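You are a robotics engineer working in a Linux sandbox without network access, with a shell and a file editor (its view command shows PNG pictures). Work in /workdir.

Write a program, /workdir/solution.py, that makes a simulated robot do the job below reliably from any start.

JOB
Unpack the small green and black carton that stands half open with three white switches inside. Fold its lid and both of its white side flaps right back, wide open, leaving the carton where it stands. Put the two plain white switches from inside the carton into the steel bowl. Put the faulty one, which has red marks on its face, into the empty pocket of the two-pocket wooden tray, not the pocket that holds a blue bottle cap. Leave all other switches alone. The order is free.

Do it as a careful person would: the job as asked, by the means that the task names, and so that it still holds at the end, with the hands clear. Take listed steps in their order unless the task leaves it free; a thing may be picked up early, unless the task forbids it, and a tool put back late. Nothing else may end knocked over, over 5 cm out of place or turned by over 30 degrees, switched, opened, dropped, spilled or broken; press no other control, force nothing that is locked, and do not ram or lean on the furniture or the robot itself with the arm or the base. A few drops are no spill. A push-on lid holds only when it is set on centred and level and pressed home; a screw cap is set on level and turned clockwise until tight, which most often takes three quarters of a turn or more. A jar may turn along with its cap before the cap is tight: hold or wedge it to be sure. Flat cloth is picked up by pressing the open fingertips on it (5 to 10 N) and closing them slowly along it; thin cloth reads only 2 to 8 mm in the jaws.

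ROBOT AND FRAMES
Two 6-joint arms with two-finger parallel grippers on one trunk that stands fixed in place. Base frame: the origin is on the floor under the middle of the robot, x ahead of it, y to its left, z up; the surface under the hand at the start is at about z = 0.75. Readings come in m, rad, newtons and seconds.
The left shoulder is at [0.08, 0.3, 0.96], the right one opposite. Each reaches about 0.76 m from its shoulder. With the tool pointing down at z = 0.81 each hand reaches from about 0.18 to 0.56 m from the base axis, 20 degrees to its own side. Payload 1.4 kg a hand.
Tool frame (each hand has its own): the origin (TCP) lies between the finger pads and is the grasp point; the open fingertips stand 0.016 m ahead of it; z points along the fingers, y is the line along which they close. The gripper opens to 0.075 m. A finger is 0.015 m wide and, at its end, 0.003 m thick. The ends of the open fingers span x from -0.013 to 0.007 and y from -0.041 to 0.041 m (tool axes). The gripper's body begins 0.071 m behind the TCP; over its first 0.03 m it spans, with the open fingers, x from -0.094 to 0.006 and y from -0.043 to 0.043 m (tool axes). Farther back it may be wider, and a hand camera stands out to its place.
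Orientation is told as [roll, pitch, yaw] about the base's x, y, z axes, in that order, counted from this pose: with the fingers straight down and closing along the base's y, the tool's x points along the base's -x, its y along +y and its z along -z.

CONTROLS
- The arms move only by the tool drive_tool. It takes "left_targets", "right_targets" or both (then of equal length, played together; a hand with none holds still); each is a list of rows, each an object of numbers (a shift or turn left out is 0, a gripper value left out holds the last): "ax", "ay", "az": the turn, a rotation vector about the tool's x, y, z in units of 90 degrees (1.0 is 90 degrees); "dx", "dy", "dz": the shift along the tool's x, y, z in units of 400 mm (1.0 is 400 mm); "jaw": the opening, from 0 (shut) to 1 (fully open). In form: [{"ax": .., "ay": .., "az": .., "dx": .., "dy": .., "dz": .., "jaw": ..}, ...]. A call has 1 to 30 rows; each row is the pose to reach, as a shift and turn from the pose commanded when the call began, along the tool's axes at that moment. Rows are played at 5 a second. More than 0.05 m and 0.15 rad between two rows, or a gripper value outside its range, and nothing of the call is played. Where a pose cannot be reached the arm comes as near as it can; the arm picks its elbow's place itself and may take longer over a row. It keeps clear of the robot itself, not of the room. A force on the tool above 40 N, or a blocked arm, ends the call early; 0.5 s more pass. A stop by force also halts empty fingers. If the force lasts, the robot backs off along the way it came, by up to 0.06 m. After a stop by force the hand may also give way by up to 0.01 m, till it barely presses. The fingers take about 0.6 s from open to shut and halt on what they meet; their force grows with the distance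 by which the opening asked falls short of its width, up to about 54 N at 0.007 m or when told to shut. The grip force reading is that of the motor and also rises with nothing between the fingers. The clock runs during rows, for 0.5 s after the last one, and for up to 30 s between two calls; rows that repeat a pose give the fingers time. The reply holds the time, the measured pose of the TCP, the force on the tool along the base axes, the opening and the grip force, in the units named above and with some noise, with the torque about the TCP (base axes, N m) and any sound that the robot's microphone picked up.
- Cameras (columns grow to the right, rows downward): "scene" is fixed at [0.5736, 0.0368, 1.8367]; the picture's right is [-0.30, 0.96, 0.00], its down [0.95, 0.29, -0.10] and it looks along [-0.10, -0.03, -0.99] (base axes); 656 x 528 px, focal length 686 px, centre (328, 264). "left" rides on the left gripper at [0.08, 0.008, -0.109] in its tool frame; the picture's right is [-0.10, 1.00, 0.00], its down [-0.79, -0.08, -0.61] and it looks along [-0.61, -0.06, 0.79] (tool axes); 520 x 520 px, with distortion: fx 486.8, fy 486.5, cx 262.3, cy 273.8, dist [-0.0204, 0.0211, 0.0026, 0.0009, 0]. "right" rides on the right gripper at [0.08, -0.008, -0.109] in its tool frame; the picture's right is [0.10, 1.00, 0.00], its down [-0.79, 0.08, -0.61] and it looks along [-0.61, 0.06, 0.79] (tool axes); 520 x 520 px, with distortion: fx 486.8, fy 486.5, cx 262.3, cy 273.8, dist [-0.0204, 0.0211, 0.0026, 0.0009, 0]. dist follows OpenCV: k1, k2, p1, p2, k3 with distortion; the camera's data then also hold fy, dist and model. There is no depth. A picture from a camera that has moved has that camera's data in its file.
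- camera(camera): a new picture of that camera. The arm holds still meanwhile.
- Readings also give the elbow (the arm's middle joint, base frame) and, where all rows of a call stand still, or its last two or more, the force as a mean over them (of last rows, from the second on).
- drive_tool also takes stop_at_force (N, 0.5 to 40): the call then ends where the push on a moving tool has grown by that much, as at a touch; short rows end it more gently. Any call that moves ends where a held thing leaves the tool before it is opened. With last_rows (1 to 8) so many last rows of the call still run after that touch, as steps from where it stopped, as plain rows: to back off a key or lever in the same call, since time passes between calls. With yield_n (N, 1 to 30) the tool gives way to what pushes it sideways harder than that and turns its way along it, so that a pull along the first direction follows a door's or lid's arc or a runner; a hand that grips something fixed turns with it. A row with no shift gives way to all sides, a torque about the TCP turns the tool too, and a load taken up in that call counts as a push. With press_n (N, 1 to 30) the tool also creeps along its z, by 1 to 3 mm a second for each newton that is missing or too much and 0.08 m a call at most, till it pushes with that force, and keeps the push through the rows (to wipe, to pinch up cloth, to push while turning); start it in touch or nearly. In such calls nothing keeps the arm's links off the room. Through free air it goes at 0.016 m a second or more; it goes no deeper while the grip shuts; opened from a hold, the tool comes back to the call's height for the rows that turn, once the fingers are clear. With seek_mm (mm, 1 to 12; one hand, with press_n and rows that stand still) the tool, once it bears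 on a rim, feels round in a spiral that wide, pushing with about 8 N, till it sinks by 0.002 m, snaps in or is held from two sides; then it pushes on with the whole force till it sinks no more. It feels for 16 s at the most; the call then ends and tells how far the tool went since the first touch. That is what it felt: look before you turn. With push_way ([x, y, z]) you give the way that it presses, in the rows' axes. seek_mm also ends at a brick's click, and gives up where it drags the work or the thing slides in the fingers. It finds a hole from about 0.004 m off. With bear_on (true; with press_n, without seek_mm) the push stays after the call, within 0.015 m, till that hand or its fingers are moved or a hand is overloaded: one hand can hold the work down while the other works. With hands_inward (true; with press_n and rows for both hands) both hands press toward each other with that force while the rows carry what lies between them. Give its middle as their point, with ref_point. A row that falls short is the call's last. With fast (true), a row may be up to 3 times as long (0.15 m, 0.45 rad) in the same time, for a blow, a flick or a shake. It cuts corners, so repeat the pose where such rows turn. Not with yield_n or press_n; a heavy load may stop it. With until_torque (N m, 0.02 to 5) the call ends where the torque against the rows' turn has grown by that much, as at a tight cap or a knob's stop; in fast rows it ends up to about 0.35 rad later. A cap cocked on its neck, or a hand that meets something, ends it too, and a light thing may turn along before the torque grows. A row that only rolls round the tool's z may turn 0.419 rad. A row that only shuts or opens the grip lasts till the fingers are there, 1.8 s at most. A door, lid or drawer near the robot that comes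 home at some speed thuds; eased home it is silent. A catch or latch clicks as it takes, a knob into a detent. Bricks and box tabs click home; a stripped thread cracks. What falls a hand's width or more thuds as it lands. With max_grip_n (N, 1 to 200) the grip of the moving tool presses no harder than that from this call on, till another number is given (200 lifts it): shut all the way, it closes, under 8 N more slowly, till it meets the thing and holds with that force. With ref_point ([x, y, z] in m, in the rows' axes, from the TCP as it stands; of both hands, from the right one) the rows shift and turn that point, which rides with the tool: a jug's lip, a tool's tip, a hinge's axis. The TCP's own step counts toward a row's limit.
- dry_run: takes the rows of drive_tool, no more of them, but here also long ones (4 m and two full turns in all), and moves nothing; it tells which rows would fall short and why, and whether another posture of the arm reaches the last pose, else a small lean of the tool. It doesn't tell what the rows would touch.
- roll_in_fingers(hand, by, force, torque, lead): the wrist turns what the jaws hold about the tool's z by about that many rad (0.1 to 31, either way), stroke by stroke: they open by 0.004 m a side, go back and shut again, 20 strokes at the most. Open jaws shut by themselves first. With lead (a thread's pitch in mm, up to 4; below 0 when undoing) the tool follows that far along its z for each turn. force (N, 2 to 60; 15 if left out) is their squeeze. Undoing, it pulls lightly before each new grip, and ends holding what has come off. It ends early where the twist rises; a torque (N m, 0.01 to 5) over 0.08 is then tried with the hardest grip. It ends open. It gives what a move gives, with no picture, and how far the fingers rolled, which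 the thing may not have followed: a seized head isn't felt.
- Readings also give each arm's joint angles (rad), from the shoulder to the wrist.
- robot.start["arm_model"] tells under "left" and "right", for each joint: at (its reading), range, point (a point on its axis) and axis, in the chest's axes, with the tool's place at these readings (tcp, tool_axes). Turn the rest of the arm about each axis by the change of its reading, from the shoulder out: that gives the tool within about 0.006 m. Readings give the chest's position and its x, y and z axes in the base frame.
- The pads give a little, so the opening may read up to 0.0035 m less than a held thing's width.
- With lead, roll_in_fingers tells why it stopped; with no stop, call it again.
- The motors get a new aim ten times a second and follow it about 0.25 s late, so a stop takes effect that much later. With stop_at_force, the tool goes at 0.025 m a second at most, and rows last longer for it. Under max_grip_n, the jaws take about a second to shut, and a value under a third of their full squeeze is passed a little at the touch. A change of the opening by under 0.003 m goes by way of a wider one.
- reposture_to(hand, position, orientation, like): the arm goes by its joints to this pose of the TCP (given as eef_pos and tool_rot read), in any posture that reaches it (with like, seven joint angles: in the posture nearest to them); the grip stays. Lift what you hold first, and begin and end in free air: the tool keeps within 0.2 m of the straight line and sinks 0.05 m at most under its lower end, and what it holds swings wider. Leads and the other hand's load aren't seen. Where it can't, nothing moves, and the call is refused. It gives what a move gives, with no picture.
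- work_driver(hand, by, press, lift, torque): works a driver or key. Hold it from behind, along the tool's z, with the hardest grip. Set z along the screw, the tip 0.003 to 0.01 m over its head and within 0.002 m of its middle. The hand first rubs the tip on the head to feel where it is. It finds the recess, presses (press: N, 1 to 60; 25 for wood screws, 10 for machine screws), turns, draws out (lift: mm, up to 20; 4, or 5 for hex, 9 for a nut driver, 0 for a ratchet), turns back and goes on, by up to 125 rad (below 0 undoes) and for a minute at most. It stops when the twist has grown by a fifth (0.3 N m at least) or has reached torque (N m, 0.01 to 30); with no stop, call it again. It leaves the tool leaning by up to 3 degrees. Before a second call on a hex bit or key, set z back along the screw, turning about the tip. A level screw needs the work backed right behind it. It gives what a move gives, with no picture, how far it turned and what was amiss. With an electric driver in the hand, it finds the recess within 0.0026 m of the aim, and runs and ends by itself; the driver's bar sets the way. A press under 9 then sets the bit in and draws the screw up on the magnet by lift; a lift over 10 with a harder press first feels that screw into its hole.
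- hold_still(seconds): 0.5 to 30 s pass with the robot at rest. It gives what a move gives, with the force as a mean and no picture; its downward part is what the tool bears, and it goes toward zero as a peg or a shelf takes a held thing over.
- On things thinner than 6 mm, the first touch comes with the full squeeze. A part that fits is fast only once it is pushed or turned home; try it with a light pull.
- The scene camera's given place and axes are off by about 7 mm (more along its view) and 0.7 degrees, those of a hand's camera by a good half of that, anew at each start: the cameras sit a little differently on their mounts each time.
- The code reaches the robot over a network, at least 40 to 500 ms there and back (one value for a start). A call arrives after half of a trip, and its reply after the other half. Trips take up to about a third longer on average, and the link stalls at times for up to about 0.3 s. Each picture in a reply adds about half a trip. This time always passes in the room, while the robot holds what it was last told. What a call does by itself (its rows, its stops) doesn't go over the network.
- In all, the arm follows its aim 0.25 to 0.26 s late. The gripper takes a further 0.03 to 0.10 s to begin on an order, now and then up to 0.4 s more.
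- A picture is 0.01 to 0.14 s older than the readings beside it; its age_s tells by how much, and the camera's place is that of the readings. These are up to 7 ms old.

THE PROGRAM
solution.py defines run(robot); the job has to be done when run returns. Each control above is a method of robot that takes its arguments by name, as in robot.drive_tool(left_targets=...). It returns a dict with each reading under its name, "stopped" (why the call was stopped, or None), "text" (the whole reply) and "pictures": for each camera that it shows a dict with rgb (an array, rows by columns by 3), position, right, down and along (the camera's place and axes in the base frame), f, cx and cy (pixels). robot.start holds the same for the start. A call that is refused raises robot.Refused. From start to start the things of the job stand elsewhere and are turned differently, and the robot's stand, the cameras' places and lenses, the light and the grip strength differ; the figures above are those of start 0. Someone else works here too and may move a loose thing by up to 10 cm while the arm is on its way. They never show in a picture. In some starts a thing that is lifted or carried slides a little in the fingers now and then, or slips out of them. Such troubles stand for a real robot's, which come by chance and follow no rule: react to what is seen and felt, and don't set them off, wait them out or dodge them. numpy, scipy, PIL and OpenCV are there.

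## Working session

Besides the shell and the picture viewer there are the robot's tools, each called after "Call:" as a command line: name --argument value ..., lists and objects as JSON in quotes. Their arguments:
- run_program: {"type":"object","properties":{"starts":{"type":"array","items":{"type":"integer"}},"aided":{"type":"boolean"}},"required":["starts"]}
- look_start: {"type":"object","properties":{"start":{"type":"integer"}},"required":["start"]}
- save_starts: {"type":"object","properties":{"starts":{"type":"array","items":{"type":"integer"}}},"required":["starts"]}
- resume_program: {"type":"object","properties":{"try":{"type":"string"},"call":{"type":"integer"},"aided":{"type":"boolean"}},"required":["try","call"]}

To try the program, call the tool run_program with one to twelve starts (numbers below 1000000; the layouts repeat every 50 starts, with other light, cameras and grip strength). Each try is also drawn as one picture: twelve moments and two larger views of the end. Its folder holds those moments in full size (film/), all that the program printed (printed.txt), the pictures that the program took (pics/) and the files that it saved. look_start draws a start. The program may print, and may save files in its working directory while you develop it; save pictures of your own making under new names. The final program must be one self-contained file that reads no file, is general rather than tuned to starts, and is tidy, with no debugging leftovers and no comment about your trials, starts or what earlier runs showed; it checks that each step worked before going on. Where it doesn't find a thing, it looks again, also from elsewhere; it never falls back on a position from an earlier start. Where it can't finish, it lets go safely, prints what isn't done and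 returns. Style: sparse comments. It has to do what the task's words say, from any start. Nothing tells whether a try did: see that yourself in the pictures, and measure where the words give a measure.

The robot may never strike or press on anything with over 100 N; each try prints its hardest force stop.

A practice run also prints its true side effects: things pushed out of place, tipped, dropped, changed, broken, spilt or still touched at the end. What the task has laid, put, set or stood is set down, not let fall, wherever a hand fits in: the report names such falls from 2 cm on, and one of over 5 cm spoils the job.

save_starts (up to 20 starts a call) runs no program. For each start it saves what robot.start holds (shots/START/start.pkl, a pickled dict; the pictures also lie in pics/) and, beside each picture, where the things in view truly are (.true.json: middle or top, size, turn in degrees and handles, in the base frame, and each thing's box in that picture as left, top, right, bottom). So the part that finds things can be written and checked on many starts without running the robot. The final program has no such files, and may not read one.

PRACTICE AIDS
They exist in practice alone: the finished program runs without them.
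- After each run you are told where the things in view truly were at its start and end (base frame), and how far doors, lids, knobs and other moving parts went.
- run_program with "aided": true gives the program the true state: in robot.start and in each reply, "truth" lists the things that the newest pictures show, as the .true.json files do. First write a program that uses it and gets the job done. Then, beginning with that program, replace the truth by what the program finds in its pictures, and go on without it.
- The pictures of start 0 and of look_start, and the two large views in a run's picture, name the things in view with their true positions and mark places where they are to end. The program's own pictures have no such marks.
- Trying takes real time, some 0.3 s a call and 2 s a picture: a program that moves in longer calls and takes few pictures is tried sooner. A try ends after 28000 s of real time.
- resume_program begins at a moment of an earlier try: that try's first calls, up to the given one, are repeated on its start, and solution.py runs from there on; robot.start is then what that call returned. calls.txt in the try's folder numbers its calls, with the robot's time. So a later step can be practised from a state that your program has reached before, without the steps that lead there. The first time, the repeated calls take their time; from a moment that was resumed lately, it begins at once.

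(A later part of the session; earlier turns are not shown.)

```bash
cd /workdir && ls -la . src dev && cat src/a_head.py src/b_models.py
```

```text
.:
total 44
drwxr-xr-x  9 agent agent 4096 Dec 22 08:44 .
drwxr-xr-x 22 root  root  4096 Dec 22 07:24 ..
drwxr-xr-x  3 agent agent 4096 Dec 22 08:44 dev
drwxr-xr-x  2 agent agent 4096 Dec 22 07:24 pics
drwxr-xr-x 10 agent agent 4096 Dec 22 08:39 runs
drwxr-xr-x 52 agent agent 4096 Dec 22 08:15 shots
-rw-r--r--  1 agent agent 1301 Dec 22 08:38 solution.py
drwxr-xr-x  2 agent agent 4096 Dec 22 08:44 src
drwxr-xr-x  3 agent agent 4096 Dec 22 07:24 start0
drwxr-xr-x  2 agent agent 4096 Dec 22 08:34 view

dev:
total 72
drwxr-xr-x 3 agent agent  4096 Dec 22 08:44 .
drwxr-xr-x 9 agent agent  4096 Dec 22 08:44 ..
drwxr-xr-x 2 agent agent  4096 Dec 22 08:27 __pycache__
-rw-r--r-- 1 agent agent  1738 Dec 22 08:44 dbg.py
-rw-r--r-- 1 agent agent  5194 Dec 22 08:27 kin.py
-rw-r--r-- 1 agent agent  3601 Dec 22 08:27 lib.py
-rw-r--r-- 1 agent agent   425 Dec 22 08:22 mont.py
-rw-r--r-- 1 agent agent   783 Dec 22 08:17 summ.py
-rw-r--r-- 1 agent agent  1852 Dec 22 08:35 t1.py
-rw-r--r-- 1 agent agent  2155 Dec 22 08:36 t2.py
-rw-r--r-- 1 agent agent  1153 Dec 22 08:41 t3.py
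-rw-r--r-- 1 agent agent  1788 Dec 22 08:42 t4.py
-rw-r--r-- 1 agent agent   650 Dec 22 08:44 t5.py
-rw-r--r-- 1 agent agent 10286 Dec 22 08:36 vis.py
-rw-r--r-- 1 agent agent   545 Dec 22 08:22 viz.py

src:
total 32
drwxr-xr-x 2 agent agent  4096 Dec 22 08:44 .
drwxr-xr-x 9 agent agent  4096 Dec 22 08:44 ..
-rw-r--r-- 1 agent agent  1332 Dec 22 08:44 a_head.py
-rw-r--r-- 1 agent agent  4816 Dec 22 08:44 b_models.py
-rw-r--r-- 1 agent agent 11983 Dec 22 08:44 c_view.py
"""Opens the carton wide, then sorts its switches into the steel bowl and the wooden tray."""
import itertools

import cv2
import numpy as np
from scipy.spatial.transform import Rotation

TABLE = 0.75
UP = np.array([0.0, 0.0, 1.0])
DOWN_POSE = np.diag([-1.0, 1.0, -1.0])
JAW = 0.075
rad = np.radians


class Retry(Exception):
    """A step didn't work out; the robot looks again and decides anew."""


def rot(v):
    v = np.asarray(v, float)
    return Rotation.from_rotvec(v.reshape(-1, 3)).as_matrix().reshape(v.shape + (3,))


def rvec(R):
    return Rotation.from_matrix(R).as_rotvec()


def about(axis, angle):
    return rot(np.multiply.outer(angle, np.eye(3)[axis]))


def facing(heading, tilt, roll=0.0):
    return about(2, heading) @ about(1, -tilt) @ DOWN_POSE @ about(2, roll)


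def turned(R, v):
    return (R @ np.asarray(v)[..., None])[..., 0]


def square(M):
    u, _, v = np.linalg.svd(np.array(M, float))
    return u @ v


def grid(*axes):
    return np.array(list(itertools.product(*axes)), float).T


def span(a, b, n):
    return np.linspace(np.array(a, float), np.array(b, float), n)


def frame(s):
    return np.array([s[0], s[1], TABLE]), about(2, s[2])


def world(s, P):
    t, R = frame(s)
    return np.asarray(P) @ R.T + t


def local(s, P):
    t, R = frame(s)
    return (np.asarray(P) - t) @ R


# ---------------------------------------------------------------- shapes

LID, LEFT_FLAP, RIGHT_FLAP = 3, 4, 5
LEAF_NAME = {LID: "lid", LEFT_FLAP: "left flap", RIGHT_FLAP: "right flap"}
LEAF_OPEN = {LID: rad(170), LEFT_FLAP: rad(175), RIGHT_FLAP: rad(175)}
BOWL_WALL = [(0.0, 0.002), (0.035, 0.002), (0.048, 0.02), (0.059, 0.046)]
CUP_WALL = [(0.03, 0.0), (0.032, 0.075), (0.0, 0.075)]
POCKET = 0.044
SWITCH = np.array([0.029, 0.0135, 0.0085])


def line(a, b, bright=(0, 0, 0)):
    """An edge, with the direction in which its brighter side lies (zero if unknown)."""
    return [np.array([a, b, bright], float)]


def outline(points, bright=0):
    mid = np.mean(points, axis=0)
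    return [np.array([points[i - 1], points[i], bright * (mid - points[i])]) for i in range(len(points))]


def rect(hx, hy, z, x=0.0):
    return np.array([(x - hx, -hy, z), (x + hx, -hy, z), (x + hx, hy, z), (x - hx, hy, z)])


def ring(r, z, n=32):
    a = np.arange(n) * 2 * np.pi / n
    return np.c_[r * np.cos(a), r * np.sin(a), np.full(n, z)]


def walls(hx, hy, top, x=0.0):
    lo, hi = rect(hx, hy, 0, x), rect(hx, hy, top, x)
    return [np.array([lo[i - 1], lo[i], hi[i], hi[i - 1]]) for i in range(4)]


def placed(t, R, edges, faces=()):
    edges = np.array(edges) @ R.T
    edges[:, :2] += t
    return edges, [f @ R.T + t for f in faces]


def join(*models):
    return np.concatenate([m[0] for m in models]), [f for m in models for f in m[1]]


def leaf_point(leaf, angle, r, along, inward=0.0):
    """A point of the lid or a flap in the carton's frame, r from its hinge."""
    out = -r * np.cos(angle) - inward * np.sin(angle)
    up = r * np.sin(angle) - inward * np.cos(angle)
    out, up, along = np.broadcast_arrays(out, up, along)
    if leaf == LID:
        return np.stack([0.062 + out, along, 0.066 + up], -1)
    return np.stack([along, (0.099 + out) * (1 if leaf == LEFT_FLAP else -1), 0.063 + up], -1)


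def leaf_faces(leaf, angle):
    if leaf == LID:
        wide = np.array([-1, -1, 1, 1])
        return [leaf_point(leaf, angle, np.array([0, 0.125, 0.125, 0]), 0.1 * wide),
                leaf_point(leaf, angle, 0.121, 0.096 * wide, np.array([0, 0.025, 0.025, 0]))]
    return [leaf_point(leaf, angle, np.array([0, 0.0695, 0.0695, 0]), np.array([-0.0595, -0.027, 0.057, 0.0605]))]


def carton_model(s):
    leaves = [f for leaf in LEAF_NAME for f in leaf_faces(leaf, s[leaf])]
    edges = line((-0.0625, -0.1, 0.065), (-0.0625, 0.1, 0.065), (1, 0, 0))
    edges += line((-0.0605, -0.098, 0.065), (-0.0605, 0.098, 0.065), (-1, 0, 0))
    edges += line((-0.0625, -0.0245, 0.064), (-0.0625, -0.0165, 0.002), (0, 1, 0))
    edges += outline(rect(0.0625, 0.1, 0.001))
    for corner in rect(0.0625, 0.1, 0.0):
        edges += line(corner, corner + 0.064 * UP)
    for face in leaves:
        edges += outline(face)
    return placed(*frame(s), edges, leaves + walls(0.0615, 0.099, 0.065) + [rect(0.0625, 0.1, 0.004)])


def tray_model(s):
    """The empty pocket lies towards +x."""
    edges = outline(rect(0.095, 0.0515, 0.055), 1) + outline(rect(0.086, 0.0425, 0.055), -1)
    for x in (-0.003, 0.003):
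        edges += line((x, -0.042, 0.049), (x, 0.042, 0.049), (-x, 0, 0))
    return placed(*frame(s), edges, walls(0.09, 0.047, 0.054))


def bowl_model(s):
    return placed(*frame(s), outline(ring(0.06, 0.046), 1))


def cup_model(s):
    return placed(*frame(s), outline(ring(0.032, 0.075, 20), 1))


def finger_model(width):
    edges = []
    for s in (1, -1):
        back = [(0.0064, s * (width / 2 + t), z) for t, z in ((0.0028, 0.0155), (0.0074, -0.0108), (0.0229, -0.0475))]
        edges += line(back[0], back[1], (0, s, 0)) + line(back[1], back[2], (0, s, 0))
        edges += line((-0.006, s * width / 2, 0.0155), (-0.029, s * width / 2, -0.0195))
    return np.array(edges), []


def finger_points(width):
    z = np.linspace(0.016, -0.056, 16)
    thick = np.interp(-z, [-0.016, 0.011, 0.048, 0.056], [0.003, 0.0075, 0.023, 0.028])
    back = np.interp(-z, [-0.016, 0.02, 0.038, 0.056], [-0.005, -0.029, -0.05, -0.09])
    return np.concatenate([np.c_[x + 0 * z, s * (width / 2 + t + 0 * z), z] for s in (1, -1)
                           for x, t in ((0.007, 0), (0.007, thick), (back, thick / 2), (back / 2, thick))])


def body_balls(width):
    """The gripper's body, the wrist and the camera on its rod, as x, y, z, radius in the tool's frame."""
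    half = max(width / 2 + 0.02, 0.036)
    balls = [(x, y, z, 0.009) for x in np.linspace(-0.086, -0.002, 6) for y in np.linspace(-half, half, 6)
             for z in (-0.066, -0.082)]
    balls += [(-0.044, 0, z, 0.031) for z in (-0.11, -0.135, -0.16, -0.19)] + [(-0.044, 0, -0.24, 0.045)]
    balls += [(x, 0, -0.122, 0.01) for x in np.linspace(-0.005, 0.07, 7)] + [(0.088, 0, -0.12, 0.024)]
    return np.array(balls)
```

```bash
cd /workdir && cat src/c_view.py && cat dev/kin.py dev/lib.py
```

```text
# ---------------------------------------------------------------- fitting shapes to pictures

def sample(img, uv):
    uv = np.asarray(uv, np.float32)
    flat = uv.reshape(-1, uv.shape[-2], 2)
    return cv2.remap(img, flat[..., 0], flat[..., 1], cv2.INTER_LINEAR).reshape(uv.shape[:-1] + img.shape[2:])


def edge_strength(gx, gy, nx, ny, signed):
    across = gx * nx + gy * ny
    e = np.maximum(np.where(signed, across, np.abs(across)) - 1.5 * np.abs(gy * nx - gx * ny) - 0.004, 0)
    return (e / (e + 0.04)).astype(np.float32)


def hidden(P, eye, faces):
    out = np.zeros(len(P), bool)
    d = eye - P
    for q in faces:
        n = np.cross(q[2] - q[0], q[3] - q[1])
        n /= np.linalg.norm(n)
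        gap = (q[0] - P) @ n
        t = gap / (d @ n + 1e-12)
        inward = np.cross(n, np.roll(q, -1, 0) - q)
        inside = ((P + d * t[:, None]) @ inward.T > (q * inward).sum(1)).all(1)
        out |= (t > 0) & (t < 1) & (np.abs(gap) > 0.0022) & inside
    return out


class View:
    def __init__(self, pic):
        self.rgb = np.ascontiguousarray(pic["rgb"])
        self.pose = np.array(pic["position"], float), square(np.array([pic["right"], pic["down"], pic["along"]]).T)
        self.f = np.array([pic["f"], pic.get("fy", pic["f"])])
        self.c = np.array([pic["cx"], pic["cy"]]) - 0.5
        self.dist = np.array(pic.get("dist", np.zeros(5)), float)
        self.grey = self.rgb.astype(np.float32) @ np.float32([0.3, 0.5, 0.2])
        self.tone = cv2.GaussianBlur(np.log(self.grey + 0.4 * np.median(self.grey) + 8), (0, 0), 0.8)
        self.gx = cv2.Sobel(self.tone, cv2.CV_32F, 1, 0, scale=0.125)
        self.gy = cv2.Sobel(self.tone, cv2.CV_32F, 0, 1, scale=0.125)
        self.free = np.zeros(self.grey.shape, np.float32)
        self.free[3:-3, 3:-3] = 1
        self.maps = {}

    def project(self, P, pose=None):
        p, R = pose or self.pose
        Q = (np.asarray(P) - p) @ R
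        z = np.maximum(Q[..., 2], 1e-3)
        x, y = np.clip(Q[..., 0] / z, -4, 4), np.clip(Q[..., 1] / z, -4, 4)
        k1, k2, p1, p2 = self.dist[:4]
        r = np.minimum(x * x + y * y, 1.0)
        g = 1 + k1 * r + k2 * r * r
        u = x * g + 2 * p1 * x * y + p2 * (r + 2 * x * x)
        v = y * g + p1 * (r + 2 * y * y) + 2 * p2 * x * y
        return np.stack([u, v], -1) * self.f + self.c

    def at_height(self, uv, z):
        p, R = self.pose
        ray = R @ np.r_[(np.asarray(uv) - self.c) / self.f, 1]
        return p + ray * (z - p[2]) / ray[2]

    def pixels_per_metre(self, P):
        return self.f[0] / max((P - self.pose[0]) @ self.pose[1][:, 2], 0.05)

    def cover(self, P, grow):
        hull = cv2.convexHull(np.clip(self.project(P), -2000, 2000).astype(np.int32))
        cv2.fillConvexPoly(self.free, hull, 0)
        cv2.polylines(self.free, [hull], True, 0, 2 * int(grow))

    def colours(self, P):
        return sample(self.rgb.astype(np.float32), self.project(P))

    def blobs(self, test, z, least):
        """Middles of the patches whose colour passes the test, largest first; least is an area in square metres."""
        r, g, b = np.moveaxis(cv2.GaussianBlur(self.rgb.astype(np.float32), (0, 0), 1.0), -1, 0)
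        n, _, stats, mids = cv2.connectedComponentsWithStats((test(r, g, b) & (self.free > 0)).astype(np.uint8))
        found = [(stats[i, 4], self.at_height(mids[i], z)) for i in range(1, n)]
        return [P for area, P in sorted(found, key=lambda f: -f[0])
                if area > least * self.pixels_per_metre(P) ** 2 and in_workspace(P)]

    def edge_map(self, k, signed, blur):
        key = (k % (24 if signed else 12), signed, blur)
        if key not in self.maps:
            a = k * np.pi / 12
            e = edge_strength(self.gx, self.gy, np.cos(a), np.sin(a), signed) * self.free
            e = cv2.dilate(e, np.ones((2 * blur - 1,) * 2, np.uint8))
            self.maps[key] = cv2.GaussianBlur(e, (0, 0), 0.8 * blur) - 0.2 * self.free
        return self.maps[key]


def in_workspace(P):
    return 0.2 < P[0] < 0.95 and abs(P[1]) < 0.6


class Marks:
    """Points along those edges of a model that a camera sees."""

    def __init__(self, view, model, pose=None, spacing=6, margin=0, cover=()):
        edges, faces = model
        pose = pose or view.pose
        ends = np.clip(view.project(edges[:, :2], pose), -200, 850)
        count = np.clip(np.linalg.norm(ends[:, 0] - ends[:, 1], axis=1) / spacing, 1, 60).astype(int)
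        which = np.repeat(np.arange(len(edges)), count)
        t = np.concatenate([(np.arange(n) + 0.5) / n for n in count])[:, None]
        e = edges[which]
        P = e[:, 0] + (e[:, 1] - e[:, 0]) * t
        uv = view.project(P, pose)
        d = view.project(P + 0.01 * (e[:, 1] - e[:, 0]), pose) - uv
        n = np.c_[-d[:, 1], d[:, 0]] / (np.linalg.norm(d, axis=1)[:, None] + 1e-9)
        n[((view.project(P + 0.01 * e[:, 2], pose) - uv) * n).sum(1) < 0] *= -1
        keep = ~hidden(P, pose[0], list(faces) + list(cover)) & ((P - pose[0]) @ pose[1][:, 2] > 0.03)
        if margin:
            keep &= ((uv > -margin) & (uv < np.array(view.free.shape[::-1]) + margin)).all(1)
        else:
            keep &= sample(view.free, uv) > 0.99
        self.which, self.t, self.uv, self.n = which[keep], t[keep], uv[keep], n[keep]
        self.signed, self.share = e[keep, 2].any(1), keep.mean()
        self.hit = np.zeros(keep.sum())

    def points(self, edges):
        e = edges[self.which]
        return e[:, 0] + (e[:, 1] - e[:, 0]) * self.t

    def best_shift(self, view, reach, blur):
        """The shift within reach pixels that lays the marks best on the picture's edges, and its merit."""
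        size = 2 * reach + 1
        total = np.zeros((size, size), np.float32)
        h, w = view.free.shape
        bins = np.round(np.arctan2(self.n[:, 1], self.n[:, 0]) * 12 / np.pi).astype(int)
        for (u, v), k, signed in zip((np.round(self.uv).astype(int) - reach).tolist(), bins.tolist(), self.signed.tolist()):
            u0, v0, u1, v1 = max(u, 0), max(v, 0), min(u + size, w), min(v + size, h)
            if u1 > u0 and v1 > v0:
                total[v0 - v:v1 - v, u0 - u:u1 - u] += view.edge_map(k, signed, blur)[v0:v1, u0:u1]
        v, u = np.unravel_index(total.argmax(), total.shape)
        return total[v, u] / (len(bins) + 4), np.array([u - reach, v - reach])


class Fit:
    """Fits the parameters x of build(x) -> (model, camera pose) to a picture's edges, from wide to narrow search."""

    def __init__(self, view, build, x, sigma, widths, prior=None, spacing=6, cover=()):
        self.x, sigma = np.array(x, float), np.array(sigma, float)
        prior = self.x.copy() if prior is None else prior
        loose = np.flatnonzero(sigma > 0)
        self.score, self.spread = 0.0, sigma.copy()
        for width in widths:
            self.marks = marks = Marks(view, *build(self.x), spacing, cover=cover)
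            if len(marks.uv) < 6:
                return
            steps = np.arange(-width, width + 0.01, 0.5)
            uv = marks.uv[:, None] + steps[:, None] * marks.n[:, None]
            e = edge_strength(sample(view.gx, uv), sample(view.gy, uv), marks.n[:, :1], marks.n[:, 1:], marks.signed[:, None])
            e *= sample(view.free, uv) * (e >= np.roll(e, 1, 1)) * (e >= np.roll(e, -1, 1))
            e[:, [0, -1]] = 0
            best = (e * np.exp(-0.7 * (steps / width) ** 2)).argmax(1)
            weight, gap = e[np.arange(len(e)), best], steps[best]
            J = np.zeros((len(gap), len(loose)))
            for k, i in enumerate(loose):
                model, pose = build(self.x + 1e-4 * np.eye(len(sigma))[i])
                J[:, k] = ((view.project(marks.points(model[0]), pose) - marks.uv) * marks.n).sum(1) * 1e4
            step = np.zeros(len(loose))
            for _ in range(5):
                w = 0.3 * weight / (1 + ((gap - J @ step) / (0.3 * width)) ** 2) / max(1, width / 3) ** 2
                self.information = (J.T * w) @ J
                H = self.information + np.diag(sigma[loose] ** -2)
                step = np.linalg.solve(H, (J.T * w) @ gap + (prior - self.x)[loose] / sigma[loose] ** 2)
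            self.x[loose] += step
        marks.hit = (np.abs(gap - J @ step) < min(1.6, 0.5 * width)) * np.minimum(weight / 0.3, 1)
        self.score = marks.hit.mean()
        self.spread[loose] = np.sqrt(np.diag(np.linalg.inv(H)))


def search(view, model, seeds, reach, sigma, keep=3, cover=(), blur=2):
    """Fits of a model (x, y, ...) from its most promising seeds, each free to shift by reach metres; best first."""
    def shifted(s, metres, blur):
        shape = model(s)
        mid = shape[0][:, 0].mean(0)
        marks = Marks(view, shape, spacing=7, margin=30, cover=cover)
        merit, duv = marks.best_shift(view, int(min(metres * view.pixels_per_metre(mid), 120)) + 1, blur)
        s = np.array(s, float)
        s[:2] += (view.at_height(view.project(mid) + duv, mid[2]) - mid)[:2]
        return merit, s

    rough = sorted((shifted(s, reach, blur) for s in seeds), key=lambda r: -r[0])[:keep]
    fits = [Fit(view, lambda x: (model(x), view.pose), shifted(s, 0.01, blur)[1], sigma, [5, 4, 3, 2.5, 2], spacing=4, cover=cover)
            for _, s in rough]
    return sorted(fits, key=lambda f: -f.score)


def around(P, reach, step):
    offsets = np.arange(-round(reach / step), round(reach / step) + 1) * step
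    return [(P[0] + dx, P[1] + dy) for dx in offsets for dy in offsets]


def is_green(r, g, b):
    return (g > 1.12 * r) & (g > 1.35 * b) & (g > 50)


def is_blue(r, g, b):
    return (b > 1.35 * r) & (b > 1.2 * g) & (b > 45)


CARTON_SIGMA = [0.02, 0.02, 0.1, 0.15, 0.15, 0.15]
TRAY_SIGMA = [0.02, 0.02, 0.1]
ROUND_SIGMA = [0.02, 0.02, 0]


def fit_leaves(view, s):
    """Tries every angle of the lid and the flaps, then fits the whole carton."""
    s = np.array(s)
    for leaf in LEAF_NAME:
        def merit(angle):
            trial = np.r_[s[:leaf], angle, s[leaf + 1:]]
            faces = carton_model(trial)[1]
            edges = [e for f in leaf_faces(leaf, angle) for e in outline(f)[1:]]
            marks = Marks(view, (placed(*frame(s), edges)[0], faces), spacing=4)
            return marks.best_shift(view, 0, 1)[0] - 0.04 * abs(angle - s[leaf])
        s[leaf] = max(np.linspace(rad(20), LEAF_OPEN[leaf], 45), key=merit)
    return Fit(view, lambda x: (carton_model(x), view.pose), s, CARTON_SIGMA, [3, 2.5, 2], spacing=4)


def find_carton(view, last):
    if last is None:
        seeds = [(*xy, a, rad(86), rad(65), rad(65)) for P in view.blobs(is_green, TABLE + 0.16, 8e-4)[:2]
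                 for xy in around(P, 0.07, 0.07) for a in rad(np.arange(0, 360, 8))]
    else:
        seeds = [(*xy, last[2] + a, *last[3:]) for xy in around(last, 0.08, 0.08) for a in rad(np.arange(-35, 36, 7))]
    fits = search(view, carton_model, seeds, 0.05, CARTON_SIGMA, blur=3)
    return fit_leaves(view, fits[0].x) if fits else None


def find_tray(view, last):
    """The tray is the two-pocket frame around a blue cap."""
    seeds = [(P[0] + POCKET * np.cos(a), P[1] + POCKET * np.sin(a), a)
             for P in view.blobs(is_blue, TABLE + 0.02, 2e-4)[:4] for a in rad(np.arange(0, 360, 6))]
    fits = search(view, tray_model, seeds, 0.03, TRAY_SIGMA)
    return fits[0] if fits else None


def find_round(view, model, radius, height, test):
    seeds = [(*xy, 0) for xy in around((0.58, 0.0), 0.55, 0.11) if in_workspace(xy)]
    for fit in search(view, model, seeds, 0.06, ROUND_SIGMA, keep=8):
        inner, outer = (np.median(view.colours(world(fit.x, ring(k * radius, height))), axis=0) for k in (0.8, 1.25))
        if fit.marks.share > 0.5 and test(inner, outer):
            return fit
    return None


def find_bowl(view, last):
    return find_round(view, bowl_model, 0.06, 0.046, lambda c, around: c.min() > 0.6 * c.max() and c.sum() > 1.1 * around.sum())


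def find_cup(view, last):
    return find_round(view, cup_model, 0.032, 0.075, lambda c, around: c.min() > 0.5 * c.max())


import numpy as np, pickle
from scipy.spatial.transform import Rotation as Ro
def rot(v):
    v=np.asarray(v,float); a=np.linalg.norm(v)
    if a<1e-12: return np.eye(3)
    k=v/a; K=np.array([[0,-k[2],k[1]],[k[2],0,-k[0]],[-k[1],k[0],0]])
    return np.eye(3)+np.sin(a)*K+(1-np.cos(a))*K@K
def rvec(R): return Ro.from_matrix(R).as_rotvec()
R0=np.diag([-1.,1,-1])
IDX=[0,1,3,4,5,6]
class Kin:
    def __init__(s,m,chest):
        s.at=np.array(m['at'])[IDX]; s.ax=np.array(m['axis'])[IDX]; s.ax/=np.linalg.norm(s.ax,axis=1)[:,None]
        s.pt=np.array(m['point'])[IDX]+chest; s.rng=np.array(m['range'])[IDX]
        s.tcp=np.array(m['tcp'])+chest; U,_,V=np.linalg.svd(np.array(m['tool_axes']).T); s.R=U@V
    def fk(s,q,full=False):
        R=np.eye(3);t=np.zeros(3);A=[];P=[]
        for i in range(6):
            A.append(R@s.ax[i]);P.append(R@s.pt[i]+t)
            Ri=rot(s.ax[i]*(q[i]-s.at[i])); t=R@(s.pt[i]-Ri@s.pt[i])+t; R=R@Ri
        p=R@s.tcp+t
        if full: return p,R@s.R,np.array(A),np.array(P)
        return p,R@s.R
    def ik(s,p,R,q=None,n=60):
        q=(s.at if q is None else q).copy()
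        for _ in range(n):
            pp,RR,A,P=s.fk(q,True)
            e=np.r_[p-pp,0.2*rvec(R@RR.T)]
            if np.linalg.norm(e)<2e-4: break
            J=np.vstack([np.cross(A,pp-P).T,0.2*A.T])
            d=np.linalg.solve(J.T@J+1e-4*np.eye(6),J.T@e)
            d*=min(1,0.4/np.abs(d).max())
            q=np.clip(q+d,s.rng[:,0],s.rng[:,1])
        return q,np.linalg.norm(e)
def ori(tilt,yaw=0,roll=0):
    return rot([0,0,np.radians(yaw)])@rot([0,-np.radians(tilt),0])@R0@rot([0,0,np.radians(roll)])
if __name__=='__main__':
    d=pickle.load(open('shots/0/start.pkl','rb'))
    K={h:Kin(d['arm_model'][h],np.array(d['chest position'])) for h in ('left','right')}
    k=K['left']
    for z in (0.765,0.83,0.9):
      for mode in ('yaw0','radial'):
        print('z',z,mode,'min tilt')
        for y in (-0.12,-0.07,-0.02,0.03,0.08,0.15,0.25):
            row=[]
            for x in (0.45,0.5,0.55,0.6,0.63,0.67,0.7,0.74,0.78,0.82):
                yaw=0 if mode=='yaw0' else np.degrees(np.arctan2(y-0.3,x-0.06))
                r='--'
                for t in range(0,95,5):
                    q,e=k.ik(np.array([x,y,z]),ori(t,yaw))
                    if e<1e-3: r=t;break
                row.append(f'{r:>3}')
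            print(f'{y:6}',*row)

class Chain:
    """Closed-form kinematics; angles: yaw, upper arm, elbow, wrist, side, roll."""
    def __init__(self, model, chest):
        pt = np.array(model["point"]) + chest
        ax = np.array(model["axis"])
        u, _, v = np.linalg.svd(np.array(model["tool_axes"]).T)
        R, tcp = u @ v, np.array(model["tcp"]) + chest
        wrist = pt[6] + ax[6] * ((pt[5] - pt[6]) @ ax[6])
        self.base = pt[0, :2]
        self.shoulder = np.array([np.linalg.norm(pt[1, :2] - self.base), pt[1, 2]])
        self.links = [np.linalg.norm(d) for d in (pt[3] - pt[1], pt[4] - pt[3], wrist - pt[4])]
        self.wrist = R.T @ (wrist - tcp)
        q = self.angles(tcp, R)[0]
        side = np.array([-np.sin(q[0]), np.cos(q[0]), 0])
        turning = [(0, 0, 1), -side, side, side, np.cross(R[:, 2], side), R[:, 2]]
        used = [0, 1, 3, 4, 5, 6]
        sign = np.sign([ax[j] @ t for j, t in zip(used, turning)])
        span = np.array(model["range"])[used] - np.array(model["at"])[used, None]
        self.limits = np.sort(q[:, None] + sign[:, None] * span, axis=1)

    def angles(self, p, R):
        l1, l2, l3 = self.links
        w = p + R @ self.wrist
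        d = w[..., :2] - self.base
        yaw = np.arctan2(d[..., 1], d[..., 0])
        c, s = np.cos(yaw), np.sin(yaw)
        a = R[..., 2]
        side = np.arcsin(np.clip(a[..., 1] * c - a[..., 0] * s, -1, 1))
        pitch = np.arctan2(-a[..., 2], a[..., 0] * c + a[..., 1] * s)
        r = np.linalg.norm(d, axis=-1) - self.shoulder[0] - l3 * np.cos(pitch)
        z = w[..., 2] - self.shoulder[1] + l3 * np.sin(pitch)
        dist = np.hypot(r, z)
        elbow = np.arccos(np.clip((dist**2 - l1**2 - l2**2) / (2 * l1 * l2), -1, 1))
        upper = np.arctan2(z, r) + np.arctan2(l2 * np.sin(elbow), l1 + l2 * np.cos(elbow))
        x0 = -np.stack([np.sin(pitch) * c, np.sin(pitch) * s, np.cos(pitch)], -1)
        roll = np.arctan2((np.cross(x0, R[..., 0]) * a).sum(-1), (x0 * R[..., 0]).sum(-1))
        return np.stack([yaw, upper, elbow, pitch + upper - elbow, side, roll], -1), l1 + l2 - dist

    def pose(self, q):
        l1, l2, l3 = self.links
        yaw, upper, elbow, wrist, side, roll = q
        pitch = wrist - upper + elbow
        r = self.shoulder[0] + l1 * np.cos(upper) + l2 * np.cos(upper - elbow) + l3 * np.cos(pitch)
        z = self.shoulder[1] + l1 * np.sin(upper) + l2 * np.sin(upper - elbow) - l3 * np.sin(pitch)
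        R = rot([0, 0, yaw]) @ rot([0, pitch - np.pi / 2, 0]) @ rot([side, 0, 0]) @ R0 @ rot([0, 0, roll])
        return np.array([*(self.base + r * np.array([np.cos(yaw), np.sin(yaw)])), z]) - R @ self.wrist, R

    def reaches(self, p, R, spare=0.004):
        q, slack = self.angles(p, R)
        return (slack > spare) & ((q > self.limits[:, 0] + 0.05) & (q < self.limits[:, 1] - 0.05)).all(-1)
import numpy as np, pickle, sys
from kin import *
LOG=[]
def pose_of(r,h):
    a=r[h+'_tool_rot']
    return np.array(r[h+'_eef_pos']), rot([0,0,a[2]])@rot([0,a[1],0])@rot([a[0],0,0])@R0
class Bot:
    def __init__(s,robot):
        s.r=robot; s.last=robot.start
        d=pickle.load(open('/workdir/shots/0/start.pkl','rb'))
        s.K={h:Kin(d['arm_model'][h],np.array(d['chest position'])) for h in ('left','right')}
        s.C={h:Chain(d["arm_model"][h],np.array(d["chest position"])) for h in s.K}
        s.cmd={h:pose_of(s.last,h) for h in s.K}
        s.jaw={h:1.0 for h in s.K}
    def meas(s,h): return pose_of(s.last,h)
    def rows(s,h,path,jaw):
        p0,R0_=s.cmd[h]; out=[]
        for p,R in path:
            d=R0_.T@(p-p0)/0.4; a=rvec(R0_.T@R)/(np.pi/2)
            out.append(dict(dx=d[0],dy=d[1],dz=d[2],ax=a[0],ay=a[1],az=a[2],jaw=jaw))
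        return [{k:float(v) for k,v in r.items()} for r in out]
    def interp(s,a,b,step=0.035,astep=0.13,n=None):
        v=rvec(a[1].T@b[1])
        n=n or max(1,int(np.ceil(max(np.linalg.norm(b[0]-a[0])/step,np.linalg.norm(v)/astep))))
        return [(a[0]+(b[0]-a[0])*t,a[1]@rot(v*t)) for t in np.arange(1,n+1)/n]
    def play(s,h,path,jaw=None,**kw):
        if jaw is not None: s.jaw[h]=jaw
        for i in range(0,len(path),30):
            c=path[i:i+30]
            s.last=s.r.drive_tool(**{h+'_targets':s.rows(h,c,s.jaw[h])},**kw)
            s.cmd[h]=c[-1]
            s.note(h)
            if s.last['stopped']:
                print('STOPPED',s.last['stopped']); s.cmd[h]=s.meas(h); break
        return s.last
    def note(s,h):
        p,R=s.meas(h)
        LOG.append((h,s.cmd[h],{k:v for k,v in s.last.items() if k!='pictures'}))
        print(h,'t',s.last['t'],'p',p.round(4),'err',((p-s.cmd[h][0])*1e3).round(1),'aerr',np.degrees(rvec(R@s.cmd[h][1].T)).round(1),'F',s.last[h+'_contact_force'],'w',s.last[h+'_grip_width'],s.last[h+'_grasp_force'],list(s.last.get('pictures',{})))
    def move(s,h,p,R=None,jaw=None,step=0.035,hold=0,**kw):
        R=s.cmd[h][1] if R is None else R
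        path=s.interp(s.cmd[h],(np.array(p,float),R),step)
        return s.play(h,path+[path[-1]]*hold,jaw,**kw)
    def cam(s,c):
        r=s.r.camera(camera=c); s.lastcam=r
        return r['pictures'][c]
    def truth(s,r=None):
        t=(r or s.lastcam).get('truth')
        return t
def th(r,name):
    return [t for t in r['truth'] if t['name']==name]
def state(r):
    T=r['truth']; o=[]
    for n in ('lid','left flap','right flap'):
        t=th(r,'small pale green carton '+n)
        o.append((n,t[0]['now'],t[0]['pivot'],t[0]['axis']) if t else (n,None))
    return o
def jmove(s,h,p,R,jaw=None,hold=1):
    C=s.C[h]; p=np.array(p,float)
    assert C.reaches(p,R,0.0005),('unreach',h,p,C.angles(p,R))
    q0=C.angles(*s.cmd[h])[0]; q1=C.angles(p,R)[0]
    for n in range(1,100):
        path=[s.cmd[h]]+[C.pose(q0+(q1-q0)*t) for t in np.arange(1,n+1)/n]
        if all(np.linalg.norm(a[0]-b[0])<0.04 and np.linalg.norm(rvec(a[1].T@b[1]))<0.14 for a,b in zip(path,path[1:])): break
    return s.play(h,path[1:]+[path[-1]]*hold,jaw)
Bot.jmove=jmove
def cam(s,c):
    r=s.r.camera(camera=c); s.lastcam=r
    LOG.append(('cam',c,{k:v for k,v in s.last.items() if k not in('pictures','truth')},r['pictures'][c],r.get('truth')))
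    return r['pictures'][c]
Bot.cam=cam
def state(r):
    o=[]
    for n in ('lid','left flap','right flap'):
        t=th(r,'small pale green carton '+n)
        o.append(t[0]['now'] if t else None)
    t=th(r,'small pale green carton lid')
    return o,(t[0]['pivot'],t[0]['axis']) if t else None
```

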